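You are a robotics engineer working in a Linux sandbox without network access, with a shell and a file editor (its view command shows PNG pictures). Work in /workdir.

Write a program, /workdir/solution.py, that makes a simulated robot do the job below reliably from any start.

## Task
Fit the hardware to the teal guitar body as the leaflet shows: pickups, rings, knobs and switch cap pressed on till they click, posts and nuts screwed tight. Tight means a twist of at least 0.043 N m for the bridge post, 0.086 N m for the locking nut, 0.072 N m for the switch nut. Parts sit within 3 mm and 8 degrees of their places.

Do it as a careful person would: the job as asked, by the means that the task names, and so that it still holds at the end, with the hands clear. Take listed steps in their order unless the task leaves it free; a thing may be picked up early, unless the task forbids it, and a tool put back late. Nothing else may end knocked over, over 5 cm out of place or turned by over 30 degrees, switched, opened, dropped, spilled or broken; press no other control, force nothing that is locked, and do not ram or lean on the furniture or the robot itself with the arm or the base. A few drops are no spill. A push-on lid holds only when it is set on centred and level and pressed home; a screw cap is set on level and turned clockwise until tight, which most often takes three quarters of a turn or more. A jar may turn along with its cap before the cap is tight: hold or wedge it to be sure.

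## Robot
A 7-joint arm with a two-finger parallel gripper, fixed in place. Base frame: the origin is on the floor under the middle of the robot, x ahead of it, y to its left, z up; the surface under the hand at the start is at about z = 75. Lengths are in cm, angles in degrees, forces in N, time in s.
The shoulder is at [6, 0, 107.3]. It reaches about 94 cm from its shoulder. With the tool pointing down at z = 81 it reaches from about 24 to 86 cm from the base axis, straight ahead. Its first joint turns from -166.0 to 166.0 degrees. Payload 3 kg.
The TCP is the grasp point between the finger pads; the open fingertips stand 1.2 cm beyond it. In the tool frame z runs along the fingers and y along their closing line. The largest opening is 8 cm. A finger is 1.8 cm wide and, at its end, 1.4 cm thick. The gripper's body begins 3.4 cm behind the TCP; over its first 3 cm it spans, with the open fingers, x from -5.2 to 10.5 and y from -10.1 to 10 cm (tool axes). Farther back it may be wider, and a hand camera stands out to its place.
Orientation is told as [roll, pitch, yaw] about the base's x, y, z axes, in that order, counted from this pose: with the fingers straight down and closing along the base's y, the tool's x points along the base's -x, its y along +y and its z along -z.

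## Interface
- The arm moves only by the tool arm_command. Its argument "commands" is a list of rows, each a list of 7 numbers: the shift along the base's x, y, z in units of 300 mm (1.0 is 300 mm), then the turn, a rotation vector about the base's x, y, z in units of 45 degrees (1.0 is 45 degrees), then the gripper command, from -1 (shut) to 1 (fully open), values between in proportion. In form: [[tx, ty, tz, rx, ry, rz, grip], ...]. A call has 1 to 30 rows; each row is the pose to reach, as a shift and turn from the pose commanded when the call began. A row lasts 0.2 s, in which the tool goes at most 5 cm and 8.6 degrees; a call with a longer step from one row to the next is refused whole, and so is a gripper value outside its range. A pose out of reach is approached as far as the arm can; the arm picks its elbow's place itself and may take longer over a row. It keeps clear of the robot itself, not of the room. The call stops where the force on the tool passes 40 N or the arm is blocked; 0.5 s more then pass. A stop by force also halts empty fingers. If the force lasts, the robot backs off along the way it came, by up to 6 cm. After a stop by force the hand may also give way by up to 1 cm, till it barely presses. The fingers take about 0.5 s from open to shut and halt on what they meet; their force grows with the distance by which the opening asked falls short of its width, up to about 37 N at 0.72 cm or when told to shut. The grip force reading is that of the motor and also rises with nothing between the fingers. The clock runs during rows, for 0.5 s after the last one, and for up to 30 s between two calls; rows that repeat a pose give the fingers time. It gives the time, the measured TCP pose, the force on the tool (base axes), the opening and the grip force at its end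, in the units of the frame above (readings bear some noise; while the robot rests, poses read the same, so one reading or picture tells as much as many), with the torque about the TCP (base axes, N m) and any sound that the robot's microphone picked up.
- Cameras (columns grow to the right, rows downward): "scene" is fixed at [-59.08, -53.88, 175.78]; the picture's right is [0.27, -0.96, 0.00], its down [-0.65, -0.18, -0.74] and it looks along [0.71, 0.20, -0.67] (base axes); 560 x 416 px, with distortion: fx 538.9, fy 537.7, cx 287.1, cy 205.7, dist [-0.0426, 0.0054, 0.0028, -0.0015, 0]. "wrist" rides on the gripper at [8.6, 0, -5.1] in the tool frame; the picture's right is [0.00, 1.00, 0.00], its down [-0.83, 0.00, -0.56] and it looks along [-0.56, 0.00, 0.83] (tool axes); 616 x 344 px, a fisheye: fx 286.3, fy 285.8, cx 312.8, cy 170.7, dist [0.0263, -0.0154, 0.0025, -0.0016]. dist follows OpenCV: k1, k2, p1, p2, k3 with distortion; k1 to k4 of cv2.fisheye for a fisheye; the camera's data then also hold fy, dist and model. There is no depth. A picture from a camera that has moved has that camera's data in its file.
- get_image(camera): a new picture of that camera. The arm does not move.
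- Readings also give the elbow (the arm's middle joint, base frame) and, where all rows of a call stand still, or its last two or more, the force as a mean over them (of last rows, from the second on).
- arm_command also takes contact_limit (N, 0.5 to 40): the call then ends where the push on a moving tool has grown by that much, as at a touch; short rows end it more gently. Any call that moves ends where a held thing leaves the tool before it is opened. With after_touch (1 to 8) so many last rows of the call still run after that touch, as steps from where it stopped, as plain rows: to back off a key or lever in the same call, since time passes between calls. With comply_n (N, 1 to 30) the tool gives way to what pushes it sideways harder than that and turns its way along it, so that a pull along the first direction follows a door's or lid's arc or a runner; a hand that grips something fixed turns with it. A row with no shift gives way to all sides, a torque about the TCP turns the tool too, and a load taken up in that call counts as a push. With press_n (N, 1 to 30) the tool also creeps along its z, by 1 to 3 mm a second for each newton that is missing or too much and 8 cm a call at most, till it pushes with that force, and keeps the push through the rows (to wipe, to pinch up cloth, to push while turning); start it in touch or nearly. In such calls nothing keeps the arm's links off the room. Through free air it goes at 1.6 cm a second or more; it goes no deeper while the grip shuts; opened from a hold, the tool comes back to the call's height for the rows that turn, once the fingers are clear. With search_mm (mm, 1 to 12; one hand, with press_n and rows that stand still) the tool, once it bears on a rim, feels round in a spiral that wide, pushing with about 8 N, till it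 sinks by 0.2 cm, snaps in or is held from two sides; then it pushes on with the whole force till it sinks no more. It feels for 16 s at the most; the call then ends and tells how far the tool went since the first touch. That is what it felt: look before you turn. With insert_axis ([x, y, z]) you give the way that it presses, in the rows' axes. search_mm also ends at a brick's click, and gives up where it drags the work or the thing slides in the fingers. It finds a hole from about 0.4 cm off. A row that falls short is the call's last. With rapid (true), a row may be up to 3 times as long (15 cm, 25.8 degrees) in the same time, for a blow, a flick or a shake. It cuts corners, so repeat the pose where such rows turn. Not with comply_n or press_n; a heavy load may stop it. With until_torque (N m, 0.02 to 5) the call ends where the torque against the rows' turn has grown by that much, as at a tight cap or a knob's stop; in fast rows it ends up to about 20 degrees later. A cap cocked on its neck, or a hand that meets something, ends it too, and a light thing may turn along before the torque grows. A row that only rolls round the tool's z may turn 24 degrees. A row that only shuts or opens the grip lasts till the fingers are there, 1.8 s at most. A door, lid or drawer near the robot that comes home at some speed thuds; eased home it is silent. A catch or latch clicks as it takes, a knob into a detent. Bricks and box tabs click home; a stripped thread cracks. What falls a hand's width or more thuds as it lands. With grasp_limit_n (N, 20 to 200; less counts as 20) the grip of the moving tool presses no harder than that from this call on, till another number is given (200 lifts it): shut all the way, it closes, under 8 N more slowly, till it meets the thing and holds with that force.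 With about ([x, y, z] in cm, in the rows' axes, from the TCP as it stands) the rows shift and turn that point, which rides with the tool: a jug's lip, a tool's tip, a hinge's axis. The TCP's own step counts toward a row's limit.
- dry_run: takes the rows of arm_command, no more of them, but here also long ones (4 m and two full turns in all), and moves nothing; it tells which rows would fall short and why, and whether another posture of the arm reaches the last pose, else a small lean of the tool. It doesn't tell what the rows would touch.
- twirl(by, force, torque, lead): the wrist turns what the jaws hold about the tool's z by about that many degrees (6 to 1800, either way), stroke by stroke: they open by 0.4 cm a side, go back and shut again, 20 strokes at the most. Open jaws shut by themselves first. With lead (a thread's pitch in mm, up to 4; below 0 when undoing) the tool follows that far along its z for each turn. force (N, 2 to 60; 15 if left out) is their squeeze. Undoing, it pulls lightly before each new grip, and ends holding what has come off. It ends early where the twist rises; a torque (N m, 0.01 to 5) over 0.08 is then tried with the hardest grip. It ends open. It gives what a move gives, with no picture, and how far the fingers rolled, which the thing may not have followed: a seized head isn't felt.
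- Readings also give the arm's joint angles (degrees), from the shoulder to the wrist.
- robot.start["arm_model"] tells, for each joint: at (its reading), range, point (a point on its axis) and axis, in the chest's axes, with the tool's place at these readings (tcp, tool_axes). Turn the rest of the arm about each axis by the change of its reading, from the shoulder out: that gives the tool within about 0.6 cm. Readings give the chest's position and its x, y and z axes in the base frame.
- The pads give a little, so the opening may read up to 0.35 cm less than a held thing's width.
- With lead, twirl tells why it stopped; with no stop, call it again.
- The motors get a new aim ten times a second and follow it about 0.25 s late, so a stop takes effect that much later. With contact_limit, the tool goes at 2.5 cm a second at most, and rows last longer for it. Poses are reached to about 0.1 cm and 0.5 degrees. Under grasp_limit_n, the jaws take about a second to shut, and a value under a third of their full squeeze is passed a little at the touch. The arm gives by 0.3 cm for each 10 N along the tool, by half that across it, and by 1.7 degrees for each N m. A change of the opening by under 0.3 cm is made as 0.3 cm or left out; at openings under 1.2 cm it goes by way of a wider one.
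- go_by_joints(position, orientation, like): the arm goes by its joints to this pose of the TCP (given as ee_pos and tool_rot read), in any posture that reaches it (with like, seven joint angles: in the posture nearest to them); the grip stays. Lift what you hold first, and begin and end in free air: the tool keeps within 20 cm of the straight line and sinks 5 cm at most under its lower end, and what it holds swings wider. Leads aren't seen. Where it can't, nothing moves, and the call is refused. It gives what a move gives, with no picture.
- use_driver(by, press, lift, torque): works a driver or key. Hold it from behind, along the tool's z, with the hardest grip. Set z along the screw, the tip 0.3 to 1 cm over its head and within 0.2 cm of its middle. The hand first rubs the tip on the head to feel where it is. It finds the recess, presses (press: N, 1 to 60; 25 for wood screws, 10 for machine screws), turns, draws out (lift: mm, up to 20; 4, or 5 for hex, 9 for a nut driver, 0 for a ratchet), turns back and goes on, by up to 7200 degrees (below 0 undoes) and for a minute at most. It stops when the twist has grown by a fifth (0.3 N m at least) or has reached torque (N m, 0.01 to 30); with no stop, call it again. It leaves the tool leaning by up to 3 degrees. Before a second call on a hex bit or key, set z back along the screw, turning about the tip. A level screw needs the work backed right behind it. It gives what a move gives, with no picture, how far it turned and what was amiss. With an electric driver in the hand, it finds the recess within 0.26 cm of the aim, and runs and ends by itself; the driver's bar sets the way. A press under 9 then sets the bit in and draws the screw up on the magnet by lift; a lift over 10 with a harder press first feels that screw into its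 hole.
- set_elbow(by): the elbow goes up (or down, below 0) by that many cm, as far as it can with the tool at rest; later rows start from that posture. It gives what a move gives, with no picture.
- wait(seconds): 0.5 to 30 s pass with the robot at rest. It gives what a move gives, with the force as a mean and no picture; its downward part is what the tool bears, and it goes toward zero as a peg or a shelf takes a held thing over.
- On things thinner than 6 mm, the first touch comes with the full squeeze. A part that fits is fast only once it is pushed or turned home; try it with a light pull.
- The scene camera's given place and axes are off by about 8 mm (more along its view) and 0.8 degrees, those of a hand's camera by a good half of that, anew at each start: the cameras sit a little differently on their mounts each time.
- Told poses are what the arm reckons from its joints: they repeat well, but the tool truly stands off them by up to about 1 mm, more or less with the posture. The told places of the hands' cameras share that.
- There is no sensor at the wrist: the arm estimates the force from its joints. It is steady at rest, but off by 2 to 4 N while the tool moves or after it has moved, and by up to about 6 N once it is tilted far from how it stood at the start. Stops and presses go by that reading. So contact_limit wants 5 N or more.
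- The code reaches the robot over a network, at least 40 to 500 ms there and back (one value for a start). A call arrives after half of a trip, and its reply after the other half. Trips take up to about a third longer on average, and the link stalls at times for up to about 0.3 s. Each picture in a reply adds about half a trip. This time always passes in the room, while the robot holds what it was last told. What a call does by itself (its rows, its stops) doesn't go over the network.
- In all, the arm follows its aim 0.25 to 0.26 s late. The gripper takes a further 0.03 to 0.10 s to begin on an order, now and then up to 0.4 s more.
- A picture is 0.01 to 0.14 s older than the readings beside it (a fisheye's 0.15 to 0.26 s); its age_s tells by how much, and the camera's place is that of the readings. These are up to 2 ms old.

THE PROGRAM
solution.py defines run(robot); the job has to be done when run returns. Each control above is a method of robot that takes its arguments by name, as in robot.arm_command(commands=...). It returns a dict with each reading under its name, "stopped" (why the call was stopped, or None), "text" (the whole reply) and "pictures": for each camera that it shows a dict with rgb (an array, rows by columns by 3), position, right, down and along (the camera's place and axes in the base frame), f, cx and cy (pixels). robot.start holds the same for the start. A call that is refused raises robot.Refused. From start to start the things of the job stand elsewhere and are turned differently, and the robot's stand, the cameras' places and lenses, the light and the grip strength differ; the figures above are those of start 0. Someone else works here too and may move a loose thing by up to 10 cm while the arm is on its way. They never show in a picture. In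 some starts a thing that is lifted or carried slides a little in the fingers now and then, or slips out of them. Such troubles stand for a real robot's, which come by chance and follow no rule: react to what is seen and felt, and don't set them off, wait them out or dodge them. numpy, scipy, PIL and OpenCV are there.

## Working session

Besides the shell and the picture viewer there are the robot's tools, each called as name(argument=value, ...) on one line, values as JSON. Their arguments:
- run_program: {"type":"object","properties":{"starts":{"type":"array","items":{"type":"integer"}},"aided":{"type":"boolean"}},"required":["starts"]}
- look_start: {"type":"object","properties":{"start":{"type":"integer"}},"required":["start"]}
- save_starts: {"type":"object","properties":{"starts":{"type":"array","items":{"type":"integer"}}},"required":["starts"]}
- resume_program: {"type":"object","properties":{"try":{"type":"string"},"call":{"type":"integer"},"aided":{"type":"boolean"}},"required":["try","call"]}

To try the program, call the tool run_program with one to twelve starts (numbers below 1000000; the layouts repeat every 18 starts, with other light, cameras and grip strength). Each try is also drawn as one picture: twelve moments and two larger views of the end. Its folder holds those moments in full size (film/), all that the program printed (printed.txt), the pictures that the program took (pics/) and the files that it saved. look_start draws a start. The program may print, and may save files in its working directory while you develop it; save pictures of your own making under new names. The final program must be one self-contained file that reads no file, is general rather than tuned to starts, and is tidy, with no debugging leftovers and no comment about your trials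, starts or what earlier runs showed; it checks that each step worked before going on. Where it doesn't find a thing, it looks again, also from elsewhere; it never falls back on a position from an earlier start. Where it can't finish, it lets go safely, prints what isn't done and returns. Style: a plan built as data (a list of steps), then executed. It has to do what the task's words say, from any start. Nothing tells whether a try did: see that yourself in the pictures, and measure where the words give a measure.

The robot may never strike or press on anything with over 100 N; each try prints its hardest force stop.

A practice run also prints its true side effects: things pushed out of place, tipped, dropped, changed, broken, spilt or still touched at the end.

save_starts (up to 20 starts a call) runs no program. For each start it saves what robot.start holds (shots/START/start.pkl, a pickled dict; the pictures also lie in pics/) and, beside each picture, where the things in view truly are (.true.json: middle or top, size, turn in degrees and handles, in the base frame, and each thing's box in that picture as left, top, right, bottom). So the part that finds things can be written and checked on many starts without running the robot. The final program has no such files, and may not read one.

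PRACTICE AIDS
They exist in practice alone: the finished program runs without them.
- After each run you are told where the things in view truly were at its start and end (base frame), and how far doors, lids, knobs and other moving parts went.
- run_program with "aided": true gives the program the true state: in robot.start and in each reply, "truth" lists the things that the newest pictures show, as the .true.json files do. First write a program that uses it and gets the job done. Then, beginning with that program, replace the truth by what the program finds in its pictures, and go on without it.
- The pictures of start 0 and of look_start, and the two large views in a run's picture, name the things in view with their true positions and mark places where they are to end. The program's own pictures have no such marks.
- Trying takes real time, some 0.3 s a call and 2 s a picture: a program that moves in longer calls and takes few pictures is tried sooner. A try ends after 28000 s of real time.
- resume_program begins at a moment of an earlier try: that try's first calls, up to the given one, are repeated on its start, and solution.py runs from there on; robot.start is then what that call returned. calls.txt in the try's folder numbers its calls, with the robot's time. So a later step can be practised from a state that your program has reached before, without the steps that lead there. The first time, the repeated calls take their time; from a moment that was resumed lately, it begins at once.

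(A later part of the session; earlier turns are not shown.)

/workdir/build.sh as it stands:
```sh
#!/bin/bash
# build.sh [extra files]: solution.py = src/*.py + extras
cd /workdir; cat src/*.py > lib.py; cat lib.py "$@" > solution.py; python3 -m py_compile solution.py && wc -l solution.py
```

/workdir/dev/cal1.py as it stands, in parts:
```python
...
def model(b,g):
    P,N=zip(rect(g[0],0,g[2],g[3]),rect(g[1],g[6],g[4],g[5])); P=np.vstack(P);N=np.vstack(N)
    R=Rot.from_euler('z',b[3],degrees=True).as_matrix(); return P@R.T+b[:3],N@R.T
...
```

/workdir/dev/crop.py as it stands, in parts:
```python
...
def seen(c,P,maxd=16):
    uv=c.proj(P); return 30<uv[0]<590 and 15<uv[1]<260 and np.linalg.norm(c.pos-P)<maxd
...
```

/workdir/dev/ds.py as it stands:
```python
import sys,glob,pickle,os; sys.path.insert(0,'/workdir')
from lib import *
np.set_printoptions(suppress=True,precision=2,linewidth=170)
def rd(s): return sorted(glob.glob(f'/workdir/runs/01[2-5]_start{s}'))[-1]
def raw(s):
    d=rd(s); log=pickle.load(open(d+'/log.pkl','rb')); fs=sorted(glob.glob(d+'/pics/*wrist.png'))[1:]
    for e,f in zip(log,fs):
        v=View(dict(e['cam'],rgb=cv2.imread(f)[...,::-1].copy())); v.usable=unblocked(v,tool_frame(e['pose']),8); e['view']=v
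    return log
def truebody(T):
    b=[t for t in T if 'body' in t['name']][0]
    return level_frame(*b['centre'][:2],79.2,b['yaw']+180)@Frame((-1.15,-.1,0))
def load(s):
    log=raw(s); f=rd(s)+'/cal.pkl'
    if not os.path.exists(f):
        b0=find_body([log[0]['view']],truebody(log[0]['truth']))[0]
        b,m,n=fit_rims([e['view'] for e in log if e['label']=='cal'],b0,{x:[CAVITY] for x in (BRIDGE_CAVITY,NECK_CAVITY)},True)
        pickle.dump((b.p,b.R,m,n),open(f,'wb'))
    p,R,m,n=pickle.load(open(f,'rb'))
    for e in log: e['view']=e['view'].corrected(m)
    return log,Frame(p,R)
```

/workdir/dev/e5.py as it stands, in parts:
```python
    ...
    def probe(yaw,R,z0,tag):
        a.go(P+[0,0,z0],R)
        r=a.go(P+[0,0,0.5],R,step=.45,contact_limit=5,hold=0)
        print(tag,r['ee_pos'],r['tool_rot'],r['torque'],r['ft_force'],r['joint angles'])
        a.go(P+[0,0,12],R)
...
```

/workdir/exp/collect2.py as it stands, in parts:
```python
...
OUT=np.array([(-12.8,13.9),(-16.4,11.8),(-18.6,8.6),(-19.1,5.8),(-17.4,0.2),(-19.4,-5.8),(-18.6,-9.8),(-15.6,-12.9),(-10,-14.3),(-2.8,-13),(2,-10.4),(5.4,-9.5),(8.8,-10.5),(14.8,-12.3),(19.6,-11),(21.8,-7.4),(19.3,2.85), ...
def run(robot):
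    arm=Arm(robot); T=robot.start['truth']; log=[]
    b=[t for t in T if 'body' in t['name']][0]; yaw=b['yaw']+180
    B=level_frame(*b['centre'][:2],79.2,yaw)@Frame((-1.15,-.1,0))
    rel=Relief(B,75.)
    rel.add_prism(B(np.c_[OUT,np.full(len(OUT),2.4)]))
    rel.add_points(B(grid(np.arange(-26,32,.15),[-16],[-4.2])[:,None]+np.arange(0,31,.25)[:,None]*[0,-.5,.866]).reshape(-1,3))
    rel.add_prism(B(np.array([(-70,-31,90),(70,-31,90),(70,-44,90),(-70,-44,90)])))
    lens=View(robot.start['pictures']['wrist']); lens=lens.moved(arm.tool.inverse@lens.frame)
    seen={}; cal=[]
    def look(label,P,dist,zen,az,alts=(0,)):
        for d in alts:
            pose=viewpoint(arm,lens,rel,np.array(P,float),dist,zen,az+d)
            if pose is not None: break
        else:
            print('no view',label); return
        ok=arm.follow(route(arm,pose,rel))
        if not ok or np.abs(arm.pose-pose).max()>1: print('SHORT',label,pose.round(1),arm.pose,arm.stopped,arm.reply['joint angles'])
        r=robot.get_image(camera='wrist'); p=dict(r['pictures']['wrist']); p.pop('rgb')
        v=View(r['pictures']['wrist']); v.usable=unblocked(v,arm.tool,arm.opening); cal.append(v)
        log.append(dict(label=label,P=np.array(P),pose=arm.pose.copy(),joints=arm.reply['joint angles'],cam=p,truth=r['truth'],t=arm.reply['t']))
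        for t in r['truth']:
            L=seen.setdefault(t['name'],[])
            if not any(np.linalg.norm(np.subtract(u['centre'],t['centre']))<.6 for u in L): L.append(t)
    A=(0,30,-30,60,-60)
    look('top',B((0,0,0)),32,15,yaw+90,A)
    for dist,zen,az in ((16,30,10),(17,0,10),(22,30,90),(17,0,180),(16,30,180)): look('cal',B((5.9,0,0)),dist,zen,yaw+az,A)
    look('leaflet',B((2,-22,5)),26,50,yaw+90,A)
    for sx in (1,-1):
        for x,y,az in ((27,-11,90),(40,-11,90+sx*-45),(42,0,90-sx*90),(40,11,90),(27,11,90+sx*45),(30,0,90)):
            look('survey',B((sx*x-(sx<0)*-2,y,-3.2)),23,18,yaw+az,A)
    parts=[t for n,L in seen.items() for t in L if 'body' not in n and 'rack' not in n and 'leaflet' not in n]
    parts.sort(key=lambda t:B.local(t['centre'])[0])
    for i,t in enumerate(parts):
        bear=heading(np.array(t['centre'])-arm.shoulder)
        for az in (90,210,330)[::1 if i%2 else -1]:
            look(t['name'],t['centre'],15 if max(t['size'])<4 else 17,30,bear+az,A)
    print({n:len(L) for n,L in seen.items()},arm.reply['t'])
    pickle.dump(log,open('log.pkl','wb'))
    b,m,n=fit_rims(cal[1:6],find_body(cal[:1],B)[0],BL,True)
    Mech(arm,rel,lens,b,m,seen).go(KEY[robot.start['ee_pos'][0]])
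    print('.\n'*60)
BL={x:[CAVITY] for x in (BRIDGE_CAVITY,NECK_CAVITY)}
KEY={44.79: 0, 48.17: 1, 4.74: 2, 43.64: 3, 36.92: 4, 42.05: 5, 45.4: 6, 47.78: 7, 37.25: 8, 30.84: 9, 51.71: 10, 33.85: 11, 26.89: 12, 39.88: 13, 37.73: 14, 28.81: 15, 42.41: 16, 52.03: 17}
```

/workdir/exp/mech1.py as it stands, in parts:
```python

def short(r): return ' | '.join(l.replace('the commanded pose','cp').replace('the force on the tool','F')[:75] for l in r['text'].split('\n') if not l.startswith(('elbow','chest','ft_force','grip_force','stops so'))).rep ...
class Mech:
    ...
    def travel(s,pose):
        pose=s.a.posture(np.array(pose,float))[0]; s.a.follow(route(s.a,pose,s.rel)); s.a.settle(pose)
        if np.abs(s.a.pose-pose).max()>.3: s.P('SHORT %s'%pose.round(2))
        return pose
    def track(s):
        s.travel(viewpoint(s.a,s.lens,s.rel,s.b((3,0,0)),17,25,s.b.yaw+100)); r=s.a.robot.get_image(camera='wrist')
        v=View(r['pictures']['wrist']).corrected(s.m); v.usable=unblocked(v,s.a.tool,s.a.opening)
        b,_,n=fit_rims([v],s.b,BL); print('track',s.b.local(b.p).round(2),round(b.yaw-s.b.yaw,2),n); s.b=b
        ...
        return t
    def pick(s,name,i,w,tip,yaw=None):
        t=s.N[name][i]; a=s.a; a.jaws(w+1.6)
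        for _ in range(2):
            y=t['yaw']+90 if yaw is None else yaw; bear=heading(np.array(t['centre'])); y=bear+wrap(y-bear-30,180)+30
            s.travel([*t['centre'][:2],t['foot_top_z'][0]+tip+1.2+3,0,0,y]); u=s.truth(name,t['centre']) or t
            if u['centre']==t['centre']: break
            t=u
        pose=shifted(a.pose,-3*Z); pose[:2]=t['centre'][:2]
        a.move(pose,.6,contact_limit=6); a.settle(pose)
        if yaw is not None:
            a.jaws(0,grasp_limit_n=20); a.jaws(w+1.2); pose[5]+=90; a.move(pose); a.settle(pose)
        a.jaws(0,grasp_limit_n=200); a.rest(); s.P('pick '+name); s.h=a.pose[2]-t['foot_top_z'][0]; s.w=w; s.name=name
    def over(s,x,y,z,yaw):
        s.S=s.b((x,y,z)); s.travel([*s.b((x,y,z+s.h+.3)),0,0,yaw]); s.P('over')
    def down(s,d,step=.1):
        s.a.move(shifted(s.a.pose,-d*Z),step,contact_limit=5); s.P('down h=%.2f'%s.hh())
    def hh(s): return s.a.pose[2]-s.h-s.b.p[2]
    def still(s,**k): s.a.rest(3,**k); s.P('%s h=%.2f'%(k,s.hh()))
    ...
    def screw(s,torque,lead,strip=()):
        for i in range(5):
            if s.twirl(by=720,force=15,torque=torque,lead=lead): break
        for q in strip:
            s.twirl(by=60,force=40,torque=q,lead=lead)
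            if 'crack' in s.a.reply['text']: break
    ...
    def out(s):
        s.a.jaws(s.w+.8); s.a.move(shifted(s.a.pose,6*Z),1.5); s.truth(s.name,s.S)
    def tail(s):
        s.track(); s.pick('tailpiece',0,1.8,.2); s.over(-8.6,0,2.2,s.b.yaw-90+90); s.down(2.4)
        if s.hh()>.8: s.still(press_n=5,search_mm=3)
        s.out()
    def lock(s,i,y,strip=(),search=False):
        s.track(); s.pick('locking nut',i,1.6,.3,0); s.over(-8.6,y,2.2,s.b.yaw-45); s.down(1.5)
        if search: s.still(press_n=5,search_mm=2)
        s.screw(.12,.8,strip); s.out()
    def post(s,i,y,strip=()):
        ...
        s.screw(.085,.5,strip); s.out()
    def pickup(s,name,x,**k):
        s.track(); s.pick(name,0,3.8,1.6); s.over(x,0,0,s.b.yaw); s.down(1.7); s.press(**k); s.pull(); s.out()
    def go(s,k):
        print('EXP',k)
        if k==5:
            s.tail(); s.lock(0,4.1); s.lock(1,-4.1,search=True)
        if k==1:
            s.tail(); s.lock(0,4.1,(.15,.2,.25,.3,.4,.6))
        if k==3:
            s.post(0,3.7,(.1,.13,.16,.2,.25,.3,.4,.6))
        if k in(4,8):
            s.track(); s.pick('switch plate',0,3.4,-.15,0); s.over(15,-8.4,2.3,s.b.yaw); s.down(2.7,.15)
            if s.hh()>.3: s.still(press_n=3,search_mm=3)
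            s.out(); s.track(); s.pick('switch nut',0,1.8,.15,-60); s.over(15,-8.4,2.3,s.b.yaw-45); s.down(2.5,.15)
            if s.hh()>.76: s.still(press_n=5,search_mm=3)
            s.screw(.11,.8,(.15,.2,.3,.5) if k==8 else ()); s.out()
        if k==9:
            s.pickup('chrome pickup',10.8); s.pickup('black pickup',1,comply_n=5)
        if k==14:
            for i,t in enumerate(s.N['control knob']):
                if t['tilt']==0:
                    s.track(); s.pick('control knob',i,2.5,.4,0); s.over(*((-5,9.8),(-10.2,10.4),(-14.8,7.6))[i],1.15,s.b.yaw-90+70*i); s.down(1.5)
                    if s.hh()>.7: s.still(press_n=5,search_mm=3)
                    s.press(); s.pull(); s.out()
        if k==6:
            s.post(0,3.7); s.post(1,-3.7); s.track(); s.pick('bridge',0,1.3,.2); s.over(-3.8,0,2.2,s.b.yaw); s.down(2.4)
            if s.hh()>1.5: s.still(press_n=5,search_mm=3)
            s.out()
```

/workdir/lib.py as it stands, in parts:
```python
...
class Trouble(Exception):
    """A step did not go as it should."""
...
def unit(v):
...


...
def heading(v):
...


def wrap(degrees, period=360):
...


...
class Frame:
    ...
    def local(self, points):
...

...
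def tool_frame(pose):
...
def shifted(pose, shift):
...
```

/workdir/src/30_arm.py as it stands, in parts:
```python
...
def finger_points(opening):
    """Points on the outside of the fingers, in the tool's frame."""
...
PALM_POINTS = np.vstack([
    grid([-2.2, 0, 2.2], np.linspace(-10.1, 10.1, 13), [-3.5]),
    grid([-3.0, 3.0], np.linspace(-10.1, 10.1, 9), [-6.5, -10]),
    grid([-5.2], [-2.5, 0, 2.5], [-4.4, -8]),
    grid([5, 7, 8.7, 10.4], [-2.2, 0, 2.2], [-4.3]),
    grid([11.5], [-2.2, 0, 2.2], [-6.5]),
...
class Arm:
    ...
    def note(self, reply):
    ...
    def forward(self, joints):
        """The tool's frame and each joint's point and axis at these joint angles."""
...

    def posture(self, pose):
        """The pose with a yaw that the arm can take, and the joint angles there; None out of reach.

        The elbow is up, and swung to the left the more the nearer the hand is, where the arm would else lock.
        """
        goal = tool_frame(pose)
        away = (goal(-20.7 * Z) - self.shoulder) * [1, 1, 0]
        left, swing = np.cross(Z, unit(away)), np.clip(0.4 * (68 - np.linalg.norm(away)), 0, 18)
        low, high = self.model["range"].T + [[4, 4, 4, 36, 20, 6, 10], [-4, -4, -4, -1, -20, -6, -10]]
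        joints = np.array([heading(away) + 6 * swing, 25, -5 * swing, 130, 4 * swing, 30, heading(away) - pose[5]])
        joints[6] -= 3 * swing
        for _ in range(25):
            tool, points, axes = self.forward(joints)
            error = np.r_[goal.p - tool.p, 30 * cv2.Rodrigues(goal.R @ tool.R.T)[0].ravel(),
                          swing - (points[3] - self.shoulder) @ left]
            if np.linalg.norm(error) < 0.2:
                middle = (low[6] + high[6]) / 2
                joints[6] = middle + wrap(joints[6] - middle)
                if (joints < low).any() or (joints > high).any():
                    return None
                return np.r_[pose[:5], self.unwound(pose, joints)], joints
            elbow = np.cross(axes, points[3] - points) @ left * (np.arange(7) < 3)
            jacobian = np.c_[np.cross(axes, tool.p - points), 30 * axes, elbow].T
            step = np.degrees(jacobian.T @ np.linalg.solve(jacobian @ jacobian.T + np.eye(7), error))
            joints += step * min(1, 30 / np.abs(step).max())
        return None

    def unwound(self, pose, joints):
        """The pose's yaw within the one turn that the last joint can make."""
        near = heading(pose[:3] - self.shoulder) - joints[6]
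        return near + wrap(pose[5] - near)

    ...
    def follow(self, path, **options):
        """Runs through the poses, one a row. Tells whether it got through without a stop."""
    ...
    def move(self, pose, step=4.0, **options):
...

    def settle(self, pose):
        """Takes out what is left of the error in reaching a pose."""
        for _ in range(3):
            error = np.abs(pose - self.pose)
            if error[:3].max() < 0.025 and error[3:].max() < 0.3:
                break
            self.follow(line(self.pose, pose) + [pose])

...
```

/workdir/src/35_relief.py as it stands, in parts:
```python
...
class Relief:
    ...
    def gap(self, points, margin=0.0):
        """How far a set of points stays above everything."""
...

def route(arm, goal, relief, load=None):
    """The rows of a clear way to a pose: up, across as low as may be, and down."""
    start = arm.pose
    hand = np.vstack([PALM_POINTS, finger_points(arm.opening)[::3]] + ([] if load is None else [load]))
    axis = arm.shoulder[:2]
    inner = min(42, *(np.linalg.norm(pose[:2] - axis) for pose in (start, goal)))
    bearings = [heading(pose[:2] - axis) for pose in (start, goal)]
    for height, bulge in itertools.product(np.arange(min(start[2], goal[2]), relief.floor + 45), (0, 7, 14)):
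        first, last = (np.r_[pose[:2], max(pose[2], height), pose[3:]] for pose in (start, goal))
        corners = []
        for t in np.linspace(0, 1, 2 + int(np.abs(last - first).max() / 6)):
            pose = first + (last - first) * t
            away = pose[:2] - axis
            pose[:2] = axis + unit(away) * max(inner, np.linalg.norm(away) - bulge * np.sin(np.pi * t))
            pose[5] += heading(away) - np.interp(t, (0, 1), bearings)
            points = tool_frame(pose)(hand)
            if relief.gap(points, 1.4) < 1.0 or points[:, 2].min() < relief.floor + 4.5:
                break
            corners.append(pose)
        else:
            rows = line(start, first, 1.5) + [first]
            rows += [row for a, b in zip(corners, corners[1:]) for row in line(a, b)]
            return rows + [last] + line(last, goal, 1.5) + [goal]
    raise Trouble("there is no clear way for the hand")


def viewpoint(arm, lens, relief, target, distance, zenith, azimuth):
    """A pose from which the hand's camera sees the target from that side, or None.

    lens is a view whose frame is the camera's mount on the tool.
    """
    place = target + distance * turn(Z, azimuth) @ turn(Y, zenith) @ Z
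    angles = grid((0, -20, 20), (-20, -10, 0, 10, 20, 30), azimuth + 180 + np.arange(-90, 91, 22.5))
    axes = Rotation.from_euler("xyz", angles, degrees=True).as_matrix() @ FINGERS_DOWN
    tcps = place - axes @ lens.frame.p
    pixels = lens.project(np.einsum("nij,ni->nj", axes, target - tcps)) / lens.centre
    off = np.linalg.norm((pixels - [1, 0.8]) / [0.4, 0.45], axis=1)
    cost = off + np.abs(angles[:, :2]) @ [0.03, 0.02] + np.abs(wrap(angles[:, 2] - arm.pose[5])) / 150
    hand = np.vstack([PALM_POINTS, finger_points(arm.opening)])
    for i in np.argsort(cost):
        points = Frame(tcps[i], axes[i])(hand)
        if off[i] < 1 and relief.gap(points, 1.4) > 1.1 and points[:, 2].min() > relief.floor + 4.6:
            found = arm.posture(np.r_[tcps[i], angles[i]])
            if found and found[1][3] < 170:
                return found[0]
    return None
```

```bash
cd /workdir; python3 - <<'E'
s=open('src/30_arm.py').read()
a=s.index("    def posture("); b=s.index("    def unwound(")
s=s[:a]+'''    def posture(self, pose):
        """The pose with a yaw that the arm can take, and the joint angles there; None out of reach.

        The elbow is up, and swung to the left the more the nearer the hand is, where the arm would else lock.
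        """
        goal = tool_frame(pose)
        away = (goal(-20.7 * Z) - self.shoulder) * [1, 1, 0]
        left = np.cross(Z, unit(away))
        swing = np.interp(np.linalg.norm(away), (22, 27, 33, 68), (26, 22, 14, 0))
        low, high = self.model["range"].T + [[4, 4, 4, 36, 20, 6, 10], [-4, -4, -4, -0.5, -20, -6, -10]]
        joints = [heading(away), 25, 0, 130, 0, 30, heading(away) - pose[5]] + min(swing, 18) * np.array([6, 0, -5, 0, 4, 0, -3])
        for _ in range(25):
            tool, points, axes = self.forward(joints)
            error = np.r_[goal.p - tool.p, 30 * cv2.Rodrigues(goal.R @ tool.R.T)[0].ravel(),
                          swing - (points[3] - self.shoulder) @ left]
            if np.linalg.norm(error) < 0.2:
                middle = (low[6] + high[6]) / 2
                joints[6] = middle + wrap(joints[6] - middle)
                if (joints < low).any() or (joints > high).any():
                    return None
                return np.r_[pose[:5], self.unwound(pose, joints)], joints
            elbow = np.cross(axes, points[3] - points) @ left * (np.arange(7) < 3)
            jacobian = np.c_[np.cross(axes, tool.p - points), 30 * axes, elbow].T
            step = np.degrees(jacobian.T @ np.linalg.solve(jacobian @ jacobian.T + np.eye(7), error))
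            joints += step * min(1, 30 / np.abs(step).max())
        return None

'''+s[b:]
s=s.replace('''    def settle(self''','''    def swing_to(self, pose, joints):
        """Goes by the joints. Tells whether it got there."""
        try:
            self.note(self.robot.go_by_joints(position=pose[:3].tolist(), like=joints.tolist(),
                                              orientation=wrap(pose[3:]).tolist()))
        except self.robot.Refused:
            return False
        return not self.stopped

    def settle(self''')
open('src/30_arm.py','w').write(s)
s=open('src/35_relief.py').read()
a=s.index("def route("); b=s.index("def viewpoint(")
s=s[:a]+'''def route(arm, goal, relief, load, extra_height):
    """A clear way to above a pose, as low as may be: the pose to rise to, then the postures to swing through."""
    hand = np.vstack([PALM_POINTS, finger_points(arm.opening)[::3]] + ([] if load is None else [load]))

    def clear(start, end):
        for t in np.linspace(0, 1, 3 + int(np.abs(end - start).max() / 5)):
            points = arm.forward(start + (end - start) * t)[0](hand)
            if min(relief.gap(points, 1.4) - 1.0, points[:, 2].min() - relief.floor - 4.5) < extra_height:
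                return False
        return True

    def risen(pose):
        tool, points, axes = arm.forward(arm.joints)
        jacobian = np.c_[np.cross(axes, tool.p - points), 30 * axes].T
        wanted = np.r_[pose[:3] - arm.pose[:3], 0, 0, 0]
        return arm.joints + np.degrees(jacobian.T @ np.linalg.solve(jacobian @ jacobian.T + 4 * np.eye(6), wanted))

    for height in np.arange(min(arm.pose[2], goal[2]), relief.floor + 40):
        first, last = (np.r_[pose[:2], max(pose[2], height), pose[3:]] for pose in (arm.pose, goal))
        halfway = (first + last) / 2
        halfway[:3] = arm.shoulder + unit((halfway[:3] - arm.shoulder) * [1, 1, 0]) * 48
        halfway[2] = max(first[2], last[2])
        for poses in ([last], [halfway, last]):
            stops = [arm.posture(pose) for pose in poses]
            if all(stops):
                joints = [risen(first)] + [stop[1] for stop in stops]
                if all(clear(a, b) for a, b in zip(joints, joints[1:])):
                    return first, stops
    raise Trouble("there is no clear way for the hand")


def travel(arm, goal, relief, load=None):
    """Takes the hand to a pose, over everything. load holds the points of what it carries."""
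    for extra_height in (0, 2, 5):
        first, stops = route(arm, goal, relief, load, extra_height)
        if first[2] > arm.pose[2] + 0.1:
            arm.move(first, 1.5)
        elif first[2] > arm.pose[2] - 0.1:
            arm.stopped = None
        if not arm.stopped and all(arm.swing_to(*stop) for stop in stops):
            goal = np.r_[goal[:5], stops[-1][0][5]]
            if goal[2] > arm.pose[2] - 0.3 or arm.move(goal, 1.5):
                return goal
        if arm.stopped:
            break
    raise Trouble(f"the hand did not get there: {arm.stopped}")


'''+s[b:]
s=s.replace("if found and found[1][3] < 170:","if found and found[1][3] < 169:")
open('src/35_relief.py','w').write(s)

s=open('exp/collect2.py').read()
s=s.replace("ok=arm.follow(route(arm,pose,rel))","t0=time.time(); pose=travel(arm,pose,rel); ok=1")
s=s.replace("def run(robot):\n","_p=print\ndef print(*a): _p(*a,file=LOG,flush=True)\ndef run(robot):\n    global LOG; LOG=open('log.txt','w'); key=KEY[robot.start['ee_pos'][0]]; full=key in (3,6,9,10,12,15,16,17)\n")
s=s.replace("for i,t in enumerate(parts):","for i,t in enumerate(parts if full else []):").replace("    print('.\\n'*60)\n","")
s=s.replace("    for sx in (1,-1):","    for t in T: seen.setdefault(t['name'],[]); seen[t['name']]+=[t]*(not any(u['centre']==t['centre'] for u in seen[t['name']]))\n    for sx in (1,-1) if full else ():")
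s=s.replace("pickle.dump(log,open('log.pkl','wb'))","if full: pickle.dump(log,open('log.pkl','wb'))")
open('exp/collect2.py','w').write(s)
s=open('exp/mech1.py').read()
s=s.replace("pose=s.a.posture(np.array(pose,float))[0]; s.a.follow(route(s.a,pose,s.rel)); s.a.settle(pose)","pose=np.array(pose,float); pose=travel(s.a,np.r_[pose[:2],max(pose[2],0),pose[3:]],s.rel,np.array([[0,0,1.6]])); s.a.settle(pose)")
s=s.replace("def short(r):","def short(r): return '%s F%s w%s J%s | '%(r['ee_pos'],np.round(r.get('mean force',r['ft_force']),1),r['grip_width'],np.round(r['joint angles']).astype(int))+' | '.join(l[:60] for l in r['text'].split('\\n') if l.startswith(('stopped','heard','the tool','fingers','strokes')))\ndef short0(r):")
s=s.replace("s.b.yaw-90+90)","s.b.yaw-90)").replace("s.over(x,0,0,s.b.yaw)","s.over(x,0,0,s.b.yaw-90)").replace("s.over(-3.8,0,2.2,s.b.yaw)","s.over(-3.8,0,2.2,s.b.yaw-90)")
s=s.replace("if yaw is not None:\n","if yaw is not None and centre:\n").replace("def pick(s,name,i,w,tip,yaw=None):","def pick(s,name,i,w,tip,yaw=None,centre=True):").replace("y=bear+wrap(y-bear-30,180)+30","y=bear+wrap(y-bear,180)")
a=s.index("    def go(s,k):")
s=s[:a]+'''    def probe(s,x,y,z,depth,offs,yaw):
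        for o in offs:
            p=np.r_[s.b((x+o,y,z+s.h+.25)),0,0,yaw]; s.a.move(np.r_[s.a.pose[:2],p[2:5],s.a.pose[5]],.2); p[5]=s.a.pose[5]; s.a.move(p); s.a.settle(p)
            s.a.move(shifted(p,-depth*Z),.05,contact_limit=5); s.still(press_n=4); print('   ^ offset',o,'lateral',s.b.local(s.a.pose[:3])[:2].round(2)-[x,y])
    def go(s,k):
        print('EXP',k); Y=s.b.yaw
        if k==5:
            s.tail(); s.lock(0,4.1)
            s.track(); s.pick('locking nut',1,1.6,.3,0); s.over(-8.6,-4.1,2.2,Y-90); s.probe(-8.6,-4.1,2.2,.8,(.5,.35,.25,.18,.1,0),Y-90)
        if k==3:
            s.track(); s.pick('bridge post',0,1.8,.3,0); s.over(-3.8,3.7,.55,Y-90); s.probe(-3.8,3.7,.55,.8,(.4,.3,.2,.15,.1,0),Y-90); s.screw(.085,.5,(.1,.13,.16,.2,.3)); s.out()
        if k in (0,13):
            s.track(); s.pick('switch plate',0,3.4,-.15,0); s.over(15,-8.4,2.3,Y-90); s.down(2.7,.15); s.out()
            s.track(); s.pick('switch nut',0,1.8,.15,Y-90+90,False); s.over(15,-8.4,2.3,Y-90); s.down(2.5,.15); s.probe(15,-8.4,.9,.8,(.25,.15,0),Y-90)
            s.screw(.11,1); s.out()
        if k in (9,16):
            s.pickup('chrome pickup',10.8); s.pickup('black pickup',1,comply_n=5) if k==9 else 0
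        if k==6:
            s.post(0,3.7); s.post(1,-3.7); s.track(); s.pick('bridge',0,1.3,.2); s.over(-3.8,0,2.2,Y-90); s.down(2.4)
            if s.hh()>1.5: s.still(press_n=5,search_mm=3)
            s.out()
'''
open('exp/mech1.py','w').write(s)
E
./build.sh exp/collect2.py exp/mech1.py; sed -i "s#runs/01\[2-5\]_start{s}'))\[-1\]#runs/01[2-6]_start{s}/log.pkl'))[-1][:-8]#" dev/ds.py
```

```text
666 solution.py
```

run_program(starts=[3,5,6,9,0,16], aided=true)

```text
start 3: the program ran to its end; ended at 537 s after 207 calls; force stops 0; side effects: none; picture: runs/015_start3/film.png
truly, at the start (base frame, cm): teal guitar body middle [57.6, 12.5, 78.2], turned -90.0 degrees; tailpiece middle [66.0, -26.4, 76.7], turned -90.0 degrees; bridge middle [51.4, -31.0, 75.6], turned -24.0 degrees; switch plate middle [47.8, 48.8, 77.2], turned -81.0 degrees; bridge post middle [69.4, -20.2, 77.1], turned -133.0 degrees; bridge post middle [46.7, -13.5, 77.1], turned 168.0 degrees; locking nut middle [59.6, -23.2, 76.7], turned 89.0 degrees; locking nut middle [44.7, -17.1, 76.7], turned 14.0 degrees; chrome pickup middle [68.9, 42.7, 77.2], turned -108.0 degrees; black pickup middle [67.6, 54.5, 77.2], turned 154.0 degrees; pickup ring middle [57.2, 41.6, 76.5], turned -81.0 degrees; pickup ring middle [53.4, 51.3, 76.5], turned 159.0 degrees; switch nut middle [45.4, 51.0, 76.5], turned -107.0 degrees; switch cap middle [61.1, 55.9, 75.5], turned 78.0 degrees; control knob middle [71.9, -30.3, 76.3], turned 159.0 degrees; control knob middle [53.9, -14.8, 76.8], turned -145.0 degrees
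truly, at the end (base frame, cm): teal guitar body middle [57.4, 12.6, 78.2], turned -90.0 degrees; tailpiece middle [66.0, -26.4, 76.7], turned -90.0 degrees; bridge middle [51.4, -31.0, 75.6], turned -24.0 degrees; switch plate middle [47.8, 48.8, 77.2], turned -81.0 degrees; bridge post middle [53.7, 7.7, 80.3], turned 121.0 degrees; bridge post middle [46.7, -13.5, 77.1], turned 168.0 degrees; locking nut middle [59.6, -23.2, 76.7], turned 89.0 degrees; locking nut middle [44.7, -17.1, 76.7], turned 14.0 degrees; chrome pickup middle [68.9, 42.7, 77.2], turned -108.0 degrees; black pickup middle [67.6, 54.5, 77.2], turned 154.0 degrees; pickup ring middle [57.2, 41.6, 76.5], turned -81.0 degrees; pickup ring middle [53.4, 51.3, 76.5], turned 159.0 degrees; switch nut middle [45.4, 51.0, 76.5], turned -107.0 degrees; switch cap middle [61.1, 55.9, 75.5], turned 78.0 degrees; control knob middle [71.9, -30.3, 76.3], turned 159.0 degrees; control knob middle [53.9, -14.8, 76.8], turned -145.0 degrees

start 5: the program crashed; ended at 45 s after 33 calls; force stops 0; side effects: axe tailpiece is still touched; picture: runs/015_start5/film.png
truly, at the start (base frame, cm): teal guitar body middle [42.6, 12.5, 78.2], turned -90.0 degrees; tailpiece middle [31.2, -18.3, 76.7], turned -31.0 degrees; bridge middle [51.0, -21.8, 76.8], turned -90.0 degrees; switch plate middle [34.9, 50.3, 77.2], turned -89.0 degrees; bridge post middle [57.4, -15.6, 77.1], turned -113.0 degrees; bridge post middle [46.8, -28.3, 77.1], turned -157.0 degrees; locking nut middle [41.1, -28.7, 76.7], turned 101.0 degrees; locking nut middle [39.2, -11.5, 75.6], turned 56.0 degrees; chrome pickup middle [54.0, 40.0, 77.2], turned 125.0 degrees; black pickup middle [54.7, 53.4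, 77.2], turned 103.0 degrees; pickup ring middle [44.5, 39.8, 76.5], turned -178.0 degrees; pickup ring middle [40.3, 53.5, 76.5], turned -10.0 degrees; switch nut middle [33.5, 40.8, 76.5], turned 151.0 degrees; switch cap middle [33.6, 55.3, 75.5], turned 89.0 degrees; control knob middle [53.6, -25.1, 76.8], turned 98.0 degrees; control knob middle [51.2, -17.8, 76.8], turned 50.0 degrees
truly, at the end (base frame, cm): teal guitar body middle [42.6, 12.5, 78.2], turned -90.0 degrees; tailpiece middle [31.2, -18.3, 76.7], turned -31.0 degrees; bridge middle [51.0, -21.8, 76.8], turned -90.0 degrees; bridge post middle [57.4, -15.6, 77.1], turned -113.0 degrees; bridge post middle [46.8, -28.3, 77.1], turned -157.0 degrees; locking nut middle [41.1, -28.7, 76.7], turned 101.0 degrees; locking nut middle [39.2, -11.5, 75.6], turned 56.0 degrees; chrome pickup middle [54.0, 40.0, 77.2], turned 125.0 degrees; black pickup middle [54.7, 53.4, 77.2], turned 103.0 degrees; pickup ring middle [44.5, 39.8, 76.5], turned -178.0 degrees; pickup ring middle [40.3, 53.5, 76.5], turned -10.0 degrees; switch nut middle [33.5, 40.8, 76.5], turned 151.0 degrees; control knob middle [53.6, -25.1, 76.8], turned 98.0 degrees; control knob middle [51.2, -17.8, 76.8], turned 50.0 degrees; control knob middle [35.0, -30.1, 76.3], turned -71.0 degrees; hardware rack middle [43.5, -21.0, 76.0], turned -90.0 degrees
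Traceback (most recent call last):
  File "solution.py", line 575, in run
    Mech(arm,rel,lens,b,m,seen).go(KEY[robot.start['ee_pos'][0]])
    ~~~~~~~~~~~~~~~~~~~~~~~~~~~~~~^^^^^^^^^^^^^^^^^^^^^^^^^^^^^^^
  File "solution.py", line 653, in go
    s.tail(); s.lock(0,4.1)
    ~~~~~~^^
  File "solution.py", line 633, in tail
    s.track(); s.pick('tailpiece',0,1.8,.2); s.over(-8.6,0,2.2,s.b.yaw-90); s.down(2.4)
                                             ~~~~~~^^^^^^^^^^^^^^^^^^^^^^^
  File "solution.py", line 610, in over
    s.S=s.b((x,y,z)); s.travel([*s.b((x,y,z+s.h+.3)),0,0,yaw]); s.P('over')
                      ~~~~~~~~^^^^^^^^^^^^^^^^^^^^^^^^^^^^^^^^
  File "solution.py", line 585, in travel
    pose=np.array(pose,float); pose=travel(s.a,np.r_[pose[:2],max(pose[2],0),pose[3:]],s.rel,np.array([[0,0,1.6]])); s.a.settle(pose)
                                    ~~~~~~^^^^^^^^^^^^^^^^^^^^^^^^^^^^^^^^^^^^^^^^^^^^^^^^^^^^^^^^^^^^^^^^^^^^^^^^^
  File "solution.py", line 371, in travel
    first, stops = route(arm, goal, relief, load, extra_height)
                   ~~~~~^^^^^^^^^^^^^^^^^^^^^^^^^^^^^^^^^^^^^^^
  File "solution.py", line 365, in route
    raise Trouble("there is no clear way for the hand")
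<run_path>.Trouble: there is no clear way for the hand

start 6: the program ran to its end; ended at 549 s after 239 calls; force stops 0; side effects: none; picture: runs/015_start6/film.png
truly, at the start (base frame, cm): teal guitar body middle [38.9, 42.5, 78.2], turned -45.0 degrees; tailpiece middle [80.0, 23.2, 76.7], turned 134.0 degrees; bridge middle [71.1, 24.9, 76.8], turned -48.0 degrees; switch plate middle [7.3, 65.8, 77.2], turned -48.0 degrees; bridge post middle [59.4, 26.2, 77.1], turned -14.0 degrees; bridge post middle [62.5, 7.3, 77.1], turned 97.0 degrees; locking nut middle [71.2, 29.5, 76.7], turned -66.0 degrees; locking nut middle [67.5, 33.2, 76.7], turned -89.0 degrees; chrome pickup middle [29.6, 72.1, 77.2], turned 77.0 degrees; black pickup middle [19.5, 81.4, 77.2], turned 38.0 degrees; pickup ring middle [20.8, 64.8, 76.5], turned 76.0 degrees; pickup ring middle [8.8, 73.1, 76.3], turned -70.0 degrees; switch nut middle [11.9, 61.9, 76.5], turned 65.0 degrees; switch cap middle [6.3, 59.6, 76.7], turned 39.0 degrees; control knob middle [64.0, 18.6, 76.8], turned -127.0 degrees; control knob middle [56.4, 9.8, 76.8], turned -38.0 degrees
truly, at the end (base frame, cm): teal guitar body middle [38.9, 42.4, 78.2], turned -45.0 degrees; tailpiece middle [80.0, 23.2, 76.7], turned 134.0 degrees; bridge middle [42.5, 39.0, 80.9], turned -45.0 degrees; switch plate middle [7.3, 65.8, 77.2], turned -48.0 degrees; bridge post middle [39.8, 36.4, 80.3], turned -11.0 degrees; bridge post middle [45.1, 41.6, 80.3], turned -79.0 degrees; locking nut middle [71.2, 29.5, 76.7], turned -66.0 degrees; locking nut middle [67.5, 33.2, 76.7], turned -89.0 degrees; chrome pickup middle [29.6, 72.1, 77.2], turned 77.0 degrees; black pickup middle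 [19.5, 81.4, 77.2], turned 38.0 degrees; pickup ring middle [20.8, 64.8, 76.5], turned 76.0 degrees; pickup ring middle [8.8, 73.1, 76.3], turned -70.0 degrees; switch nut middle [11.9, 61.9, 76.5], turned 65.0 degrees; switch cap middle [6.3, 59.6, 76.7], turned 39.0 degrees; control knob middle [64.0, 18.6, 76.8], turned -127.0 degrees; control knob middle [56.4, 9.8, 76.8], turned -38.0 degrees

start 9: the program crashed; ended at 238 s after 154 calls; force stops 0; side effects: none; picture: runs/015_start9/film.png
truly, at the start (base frame, cm): teal guitar body middle [47.6, 7.5, 78.2], turned -90.0 degrees; tailpiece middle [59.4, -33.8, 76.7], turned -17.0 degrees; bridge middle [53.5, -23.8, 76.8], turned 57.0 degrees; switch plate middle [41.0, 45.6, 77.2], turned -94.0 degrees; bridge post middle [48.6, -35.3, 76.0], turned 162.0 degrees; bridge post middle [43.4, -20.5, 77.1], turned -56.0 degrees; locking nut middle [40.6, -35.1, 75.6], turned -128.0 degrees; locking nut middle [53.5, -14.9, 75.6], turned -83.0 degrees; chrome pickup middle [61.8, 34.0, 77.2], turned 168.0 degrees; black pickup middle [58.6, 44.2, 77.2], turned -94.0 degrees; pickup ring middle [42.4, 35.3, 76.5], turned 116.0 degrees; pickup ring middle [52.2, 34.4, 76.5], turned -4.0 degrees; switch nut middle [57.6, 49.5, 75.9], turned -6.0 degrees; switch cap middle [33.5, 42.7, 75.5], turned -105.0 degrees; control knob middle [37.1, -16.9, 76.3], turned -109.0 degrees; control knob middle [41.5, -29.3, 76.8], turned -58.0 degrees
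truly, at the end (base frame, cm): teal guitar body middle [47.6, 7.5, 78.2], turned -90.0 degrees; tailpiece middle [59.4, -33.8, 76.7], turned -17.0 degrees; bridge middle [53.5, -23.8, 76.8], turned 57.0 degrees; switch plate middle [41.0, 45.6, 77.2], turned -94.0 degrees; bridge post middle [48.6, -35.3, 76.0], turned 162.0 degrees; bridge post middle [43.4, -20.5, 77.1], turned -56.0 degrees; locking nut middle [40.6, -35.1, 75.6], turned -128.0 degrees; locking nut middle [53.5, -14.9, 75.6], turned -83.0 degrees; chrome pickup middle [61.9, 33.9, 77.2], turned 166.0 degrees; black pickup middle [58.6, 44.2, 77.2], turned -94.0 degrees; pickup ring middle [42.4, 35.3, 76.5], turned 116.0 degrees; pickup ring middle [52.2, 34.4, 76.5], turned -4.0 degrees; switch nut middle [57.6, 49.5, 75.9], turned -6.0 degrees; switch cap middle [33.5, 42.7, 75.5], turned -105.0 degrees; control knob middle [37.1, -16.9, 76.3], turned -109.0 degrees; control knob middle [41.5, -29.3, 76.8], turned -58.0 degrees
Traceback (most recent call last):
  File "solution.py", line 575, in run
    Mech(arm,rel,lens,b,m,seen).go(KEY[robot.start['ee_pos'][0]])
    ~~~~~~~~~~~~~~~~~~~~~~~~~~~~~~^^^^^^^^^^^^^^^^^^^^^^^^^^^^^^^
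  File "solution.py", line 662, in go
    s.pickup('chrome pickup',10.8); s.pickup('black pickup',1,comply_n=5) if k==9 else 0
    ~~~~~~~~^^^^^^^^^^^^^^^^^^^^^^
  File "solution.py", line 645, in pickup
    s.track(); s.pick(name,0,3.8,1.6); s.over(x,0,0,s.b.yaw-90); s.down(1.7); s.press(**k); s.pull(); s.out()
                                       ~~~~~~^^^^^^^^^^^^^^^^^^
  File "solution.py", line 610, in over
    s.S=s.b((x,y,z)); s.travel([*s.b((x,y,z+s.h+.3)),0,0,yaw]); s.P('over')
                      ~~~~~~~~^^^^^^^^^^^^^^^^^^^^^^^^^^^^^^^^
  File "solution.py", line 585, in travel
    pose=np.array(pose,float); pose=travel(s.a,np.r_[pose[:2],max(pose[2],0),pose[3:]],s.rel,np.array([[0,0,1.6]])); s.a.settle(pose)
                                    ~~~~~~^^^^^^^^^^^^^^^^^^^^^^^^^^^^^^^^^^^^^^^^^^^^^^^^^^^^^^^^^^^^^^^^^^^^^^^^^
  File "solution.py", line 382, in travel
    raise Trouble(f"the hand did not get there: {arm.stopped}")
<run_path>.Trouble: the hand did not get there: stopped in row 4: the held thing left the tool; the commanded pose is now the measured one

start 0: the program crashed; ended at 88 s after 61 calls; force stops 0; side effects: none; picture: runs/015_start0/film.png
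truly, at the start (base frame, cm): teal guitar body middle [38.9, -21.2, 78.2], turned -135.0 degrees; tailpiece middle [16.6, -59.1, 76.7], turned -172.0 degrees; bridge middle [19.4, -52.0, 76.8], turned -129.0 degrees; switch plate middle [60.5, 11.0, 77.2], turned -135.0 degrees; bridge post middle [14.9, -43.2, 77.1], turned 142.0 degrees; bridge post middle [25.5, -48.1, 77.1], turned 58.0 degrees; locking nut middle [2.2, -40.3, 76.7], turned 19.0 degrees; locking nut middle [6.4, -36.8, 76.7], turned -35.0 degrees; chrome pickup middle [68.8, -13.6, 77.1], turned -169.0 degrees; black pickup middle [75.0, -6.9, 77.2], turned -121.0 degrees; pickup ring middle [56.2, -0.4, 76.5], turned -16.0 degrees; pickup ring middle [70.2, 7.9, 76.3], turned -56.0 degrees; switch nut middle [66.1, 14.0, 75.4], turned 113.0 degrees; switch cap middle [68.5, -4.4, 76.7], turned -46.0 degrees; control knob middle [19.1, -41.0, 76.8], turned -28.0 degrees; control knob middle [3.5, -45.9, 76.8], turned -157.0 degrees
truly, at the end (base frame, cm): teal guitar body middle [38.9, -21.2, 78.2], turned -135.0 degrees; tailpiece middle [16.6, -59.1, 76.7], turned -172.0 degrees; bridge middle [19.4, -52.0, 76.8], turned -129.0 degrees; switch plate middle [54.7, -17.4, 79.3], turned 90.0 degrees; bridge post middle [14.9, -43.2, 77.1], turned 142.0 degrees; bridge post middle [25.5, -48.1, 77.1], turned 58.0 degrees; locking nut middle [2.2, -40.3, 76.7], turned 19.0 degrees; locking nut middle [6.4, -36.8, 76.7], turned -35.0 degrees; chrome pickup middle [68.8, -13.6, 77.1], turned -169.0 degrees; black pickup middle [75.0, -6.9, 77.2], turned -121.0 degrees; pickup ring middle [56.2, -0.4, 76.5], turned -16.0 degrees; pickup ring middle [70.2, 7.9, 76.3], turned -56.0 degrees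; switch nut middle [65.8, 9.8, 76.5], turned 103.0 degrees; switch cap middle [68.5, -4.4, 76.7], turned -46.0 degrees; control knob middle [19.1, -41.0, 76.8], turned -28.0 degrees; control knob middle [3.5, -45.9, 76.8], turned -157.0 degrees
Traceback (most recent call last):
  File "solution.py", line 575, in run
    Mech(arm,rel,lens,b,m,seen).go(KEY[robot.start['ee_pos'][0]])
    ~~~~~~~~~~~~~~~~~~~~~~~~~~~~~~^^^^^^^^^^^^^^^^^^^^^^^^^^^^^^^
  File "solution.py", line 659, in go
    s.track(); s.pick('switch nut',0,1.8,.15,Y-90+90,False); s.over(15,-8.4,2.3,Y-90); s.down(2.5,.15); s.probe(15,-8.4,.9,.8,(.25,.15,0),Y-90)
                                                             ~~~~~~^^^^^^^^^^^^^^^^^^
  File "solution.py", line 610, in over
    s.S=s.b((x,y,z)); s.travel([*s.b((x,y,z+s.h+.3)),0,0,yaw]); s.P('over')
                      ~~~~~~~~^^^^^^^^^^^^^^^^^^^^^^^^^^^^^^^^
  File "solution.py", line 585, in travel
    pose=np.array(pose,float); pose=travel(s.a,np.r_[pose[:2],max(pose[2],0),pose[3:]],s.rel,np.array([[0,0,1.6]])); s.a.settle(pose)
                                    ~~~~~~^^^^^^^^^^^^^^^^^^^^^^^^^^^^^^^^^^^^^^^^^^^^^^^^^^^^^^^^^^^^^^^^^^^^^^^^^
  File "solution.py", line 382, in travel
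    raise Trouble(f"the hand did not get there: {arm.stopped}")
<run_path>.Trouble: the hand did not get there: the held thing left the tool; the commanded pose is now the measured one

start 16: the program ran to its end; ended at 258 s after 167 calls; force stops 0; side effects: none; picture: runs/015_start16/film.png
truly, at the start (base frame, cm): teal guitar body middle [52.6, 12.5, 78.2], turned -90.0 degrees; tailpiece middle [62.5, -30.6, 76.4], turned -159.0 degrees; bridge middle [43.1, -30.0, 75.6], turned 90.0 degrees; switch plate middle [44.0, 49.2, 77.2], turned -87.0 degrees; bridge post middle [52.0, -29.0, 77.1], turned 16.0 degrees; bridge post middle [36.5, -21.2, 75.7], turned -162.0 degrees; locking nut middle [42.0, -27.2, 76.7], turned 101.0 degrees; locking nut middle [54.9, -21.5, 76.7], turned -149.0 degrees; chrome pickup middle [64.0, 38.6, 77.2], turned -92.0 degrees; black pickup middle [64.0, 49.5, 77.2], turned 36.0 degrees; pickup ring middle [52.5, 40.9, 76.5], turned -87.0 degrees; pickup ring middle [52.1, 49.2, 76.5], turned -87.0 degrees; switch nut middle [51.2, 55.0, 75.3], turned 173.0 degrees; switch cap middle [39.8, 51.8, 76.7], turned -131.0 degrees; control knob middle [39.8, -16.1, 76.8], turned 162.0 degrees; control knob middle [44.9, -11.9, 76.4], turned 117.0 degrees
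truly, at the end (base frame, cm): teal guitar body middle [52.6, 12.5, 78.2], turned -90.0 degrees; tailpiece middle [62.5, -30.6, 76.4], turned -159.0 degrees; bridge middle [43.1, -30.0, 75.6], turned 90.0 degrees; switch plate middle [44.0, 49.2, 77.2], turned -87.0 degrees; bridge post middle [52.0, -29.0, 77.1], turned 16.0 degrees; bridge post middle [36.5, -21.2, 75.7], turned -162.0 degrees; locking nut middle [42.0, -27.2, 76.7], turned 101.0 degrees; locking nut middle [54.9, -21.5, 76.7], turned -149.0 degrees; chrome pickup middle [53.1, 22.2, 79.8], turned -91.0 degrees; black pickup middle [64.0, 49.5, 77.2], turned 36.0 degrees; pickup ring middle [52.5, 40.9, 76.5], turned -87.0 degrees; pickup ring middle [52.1, 49.2, 76.5], turned -87.0 degrees; switch nut middle [51.2, 55.0, 75.3], turned 173.0 degrees; switch cap middle [39.9, 51.7, 76.7], turned -42.0 degrees; control knob middle [39.8, -16.1, 76.8], turned 162.0 degrees; control knob middle [44.9, -11.9, 76.4], turned 117.0 degrees
```

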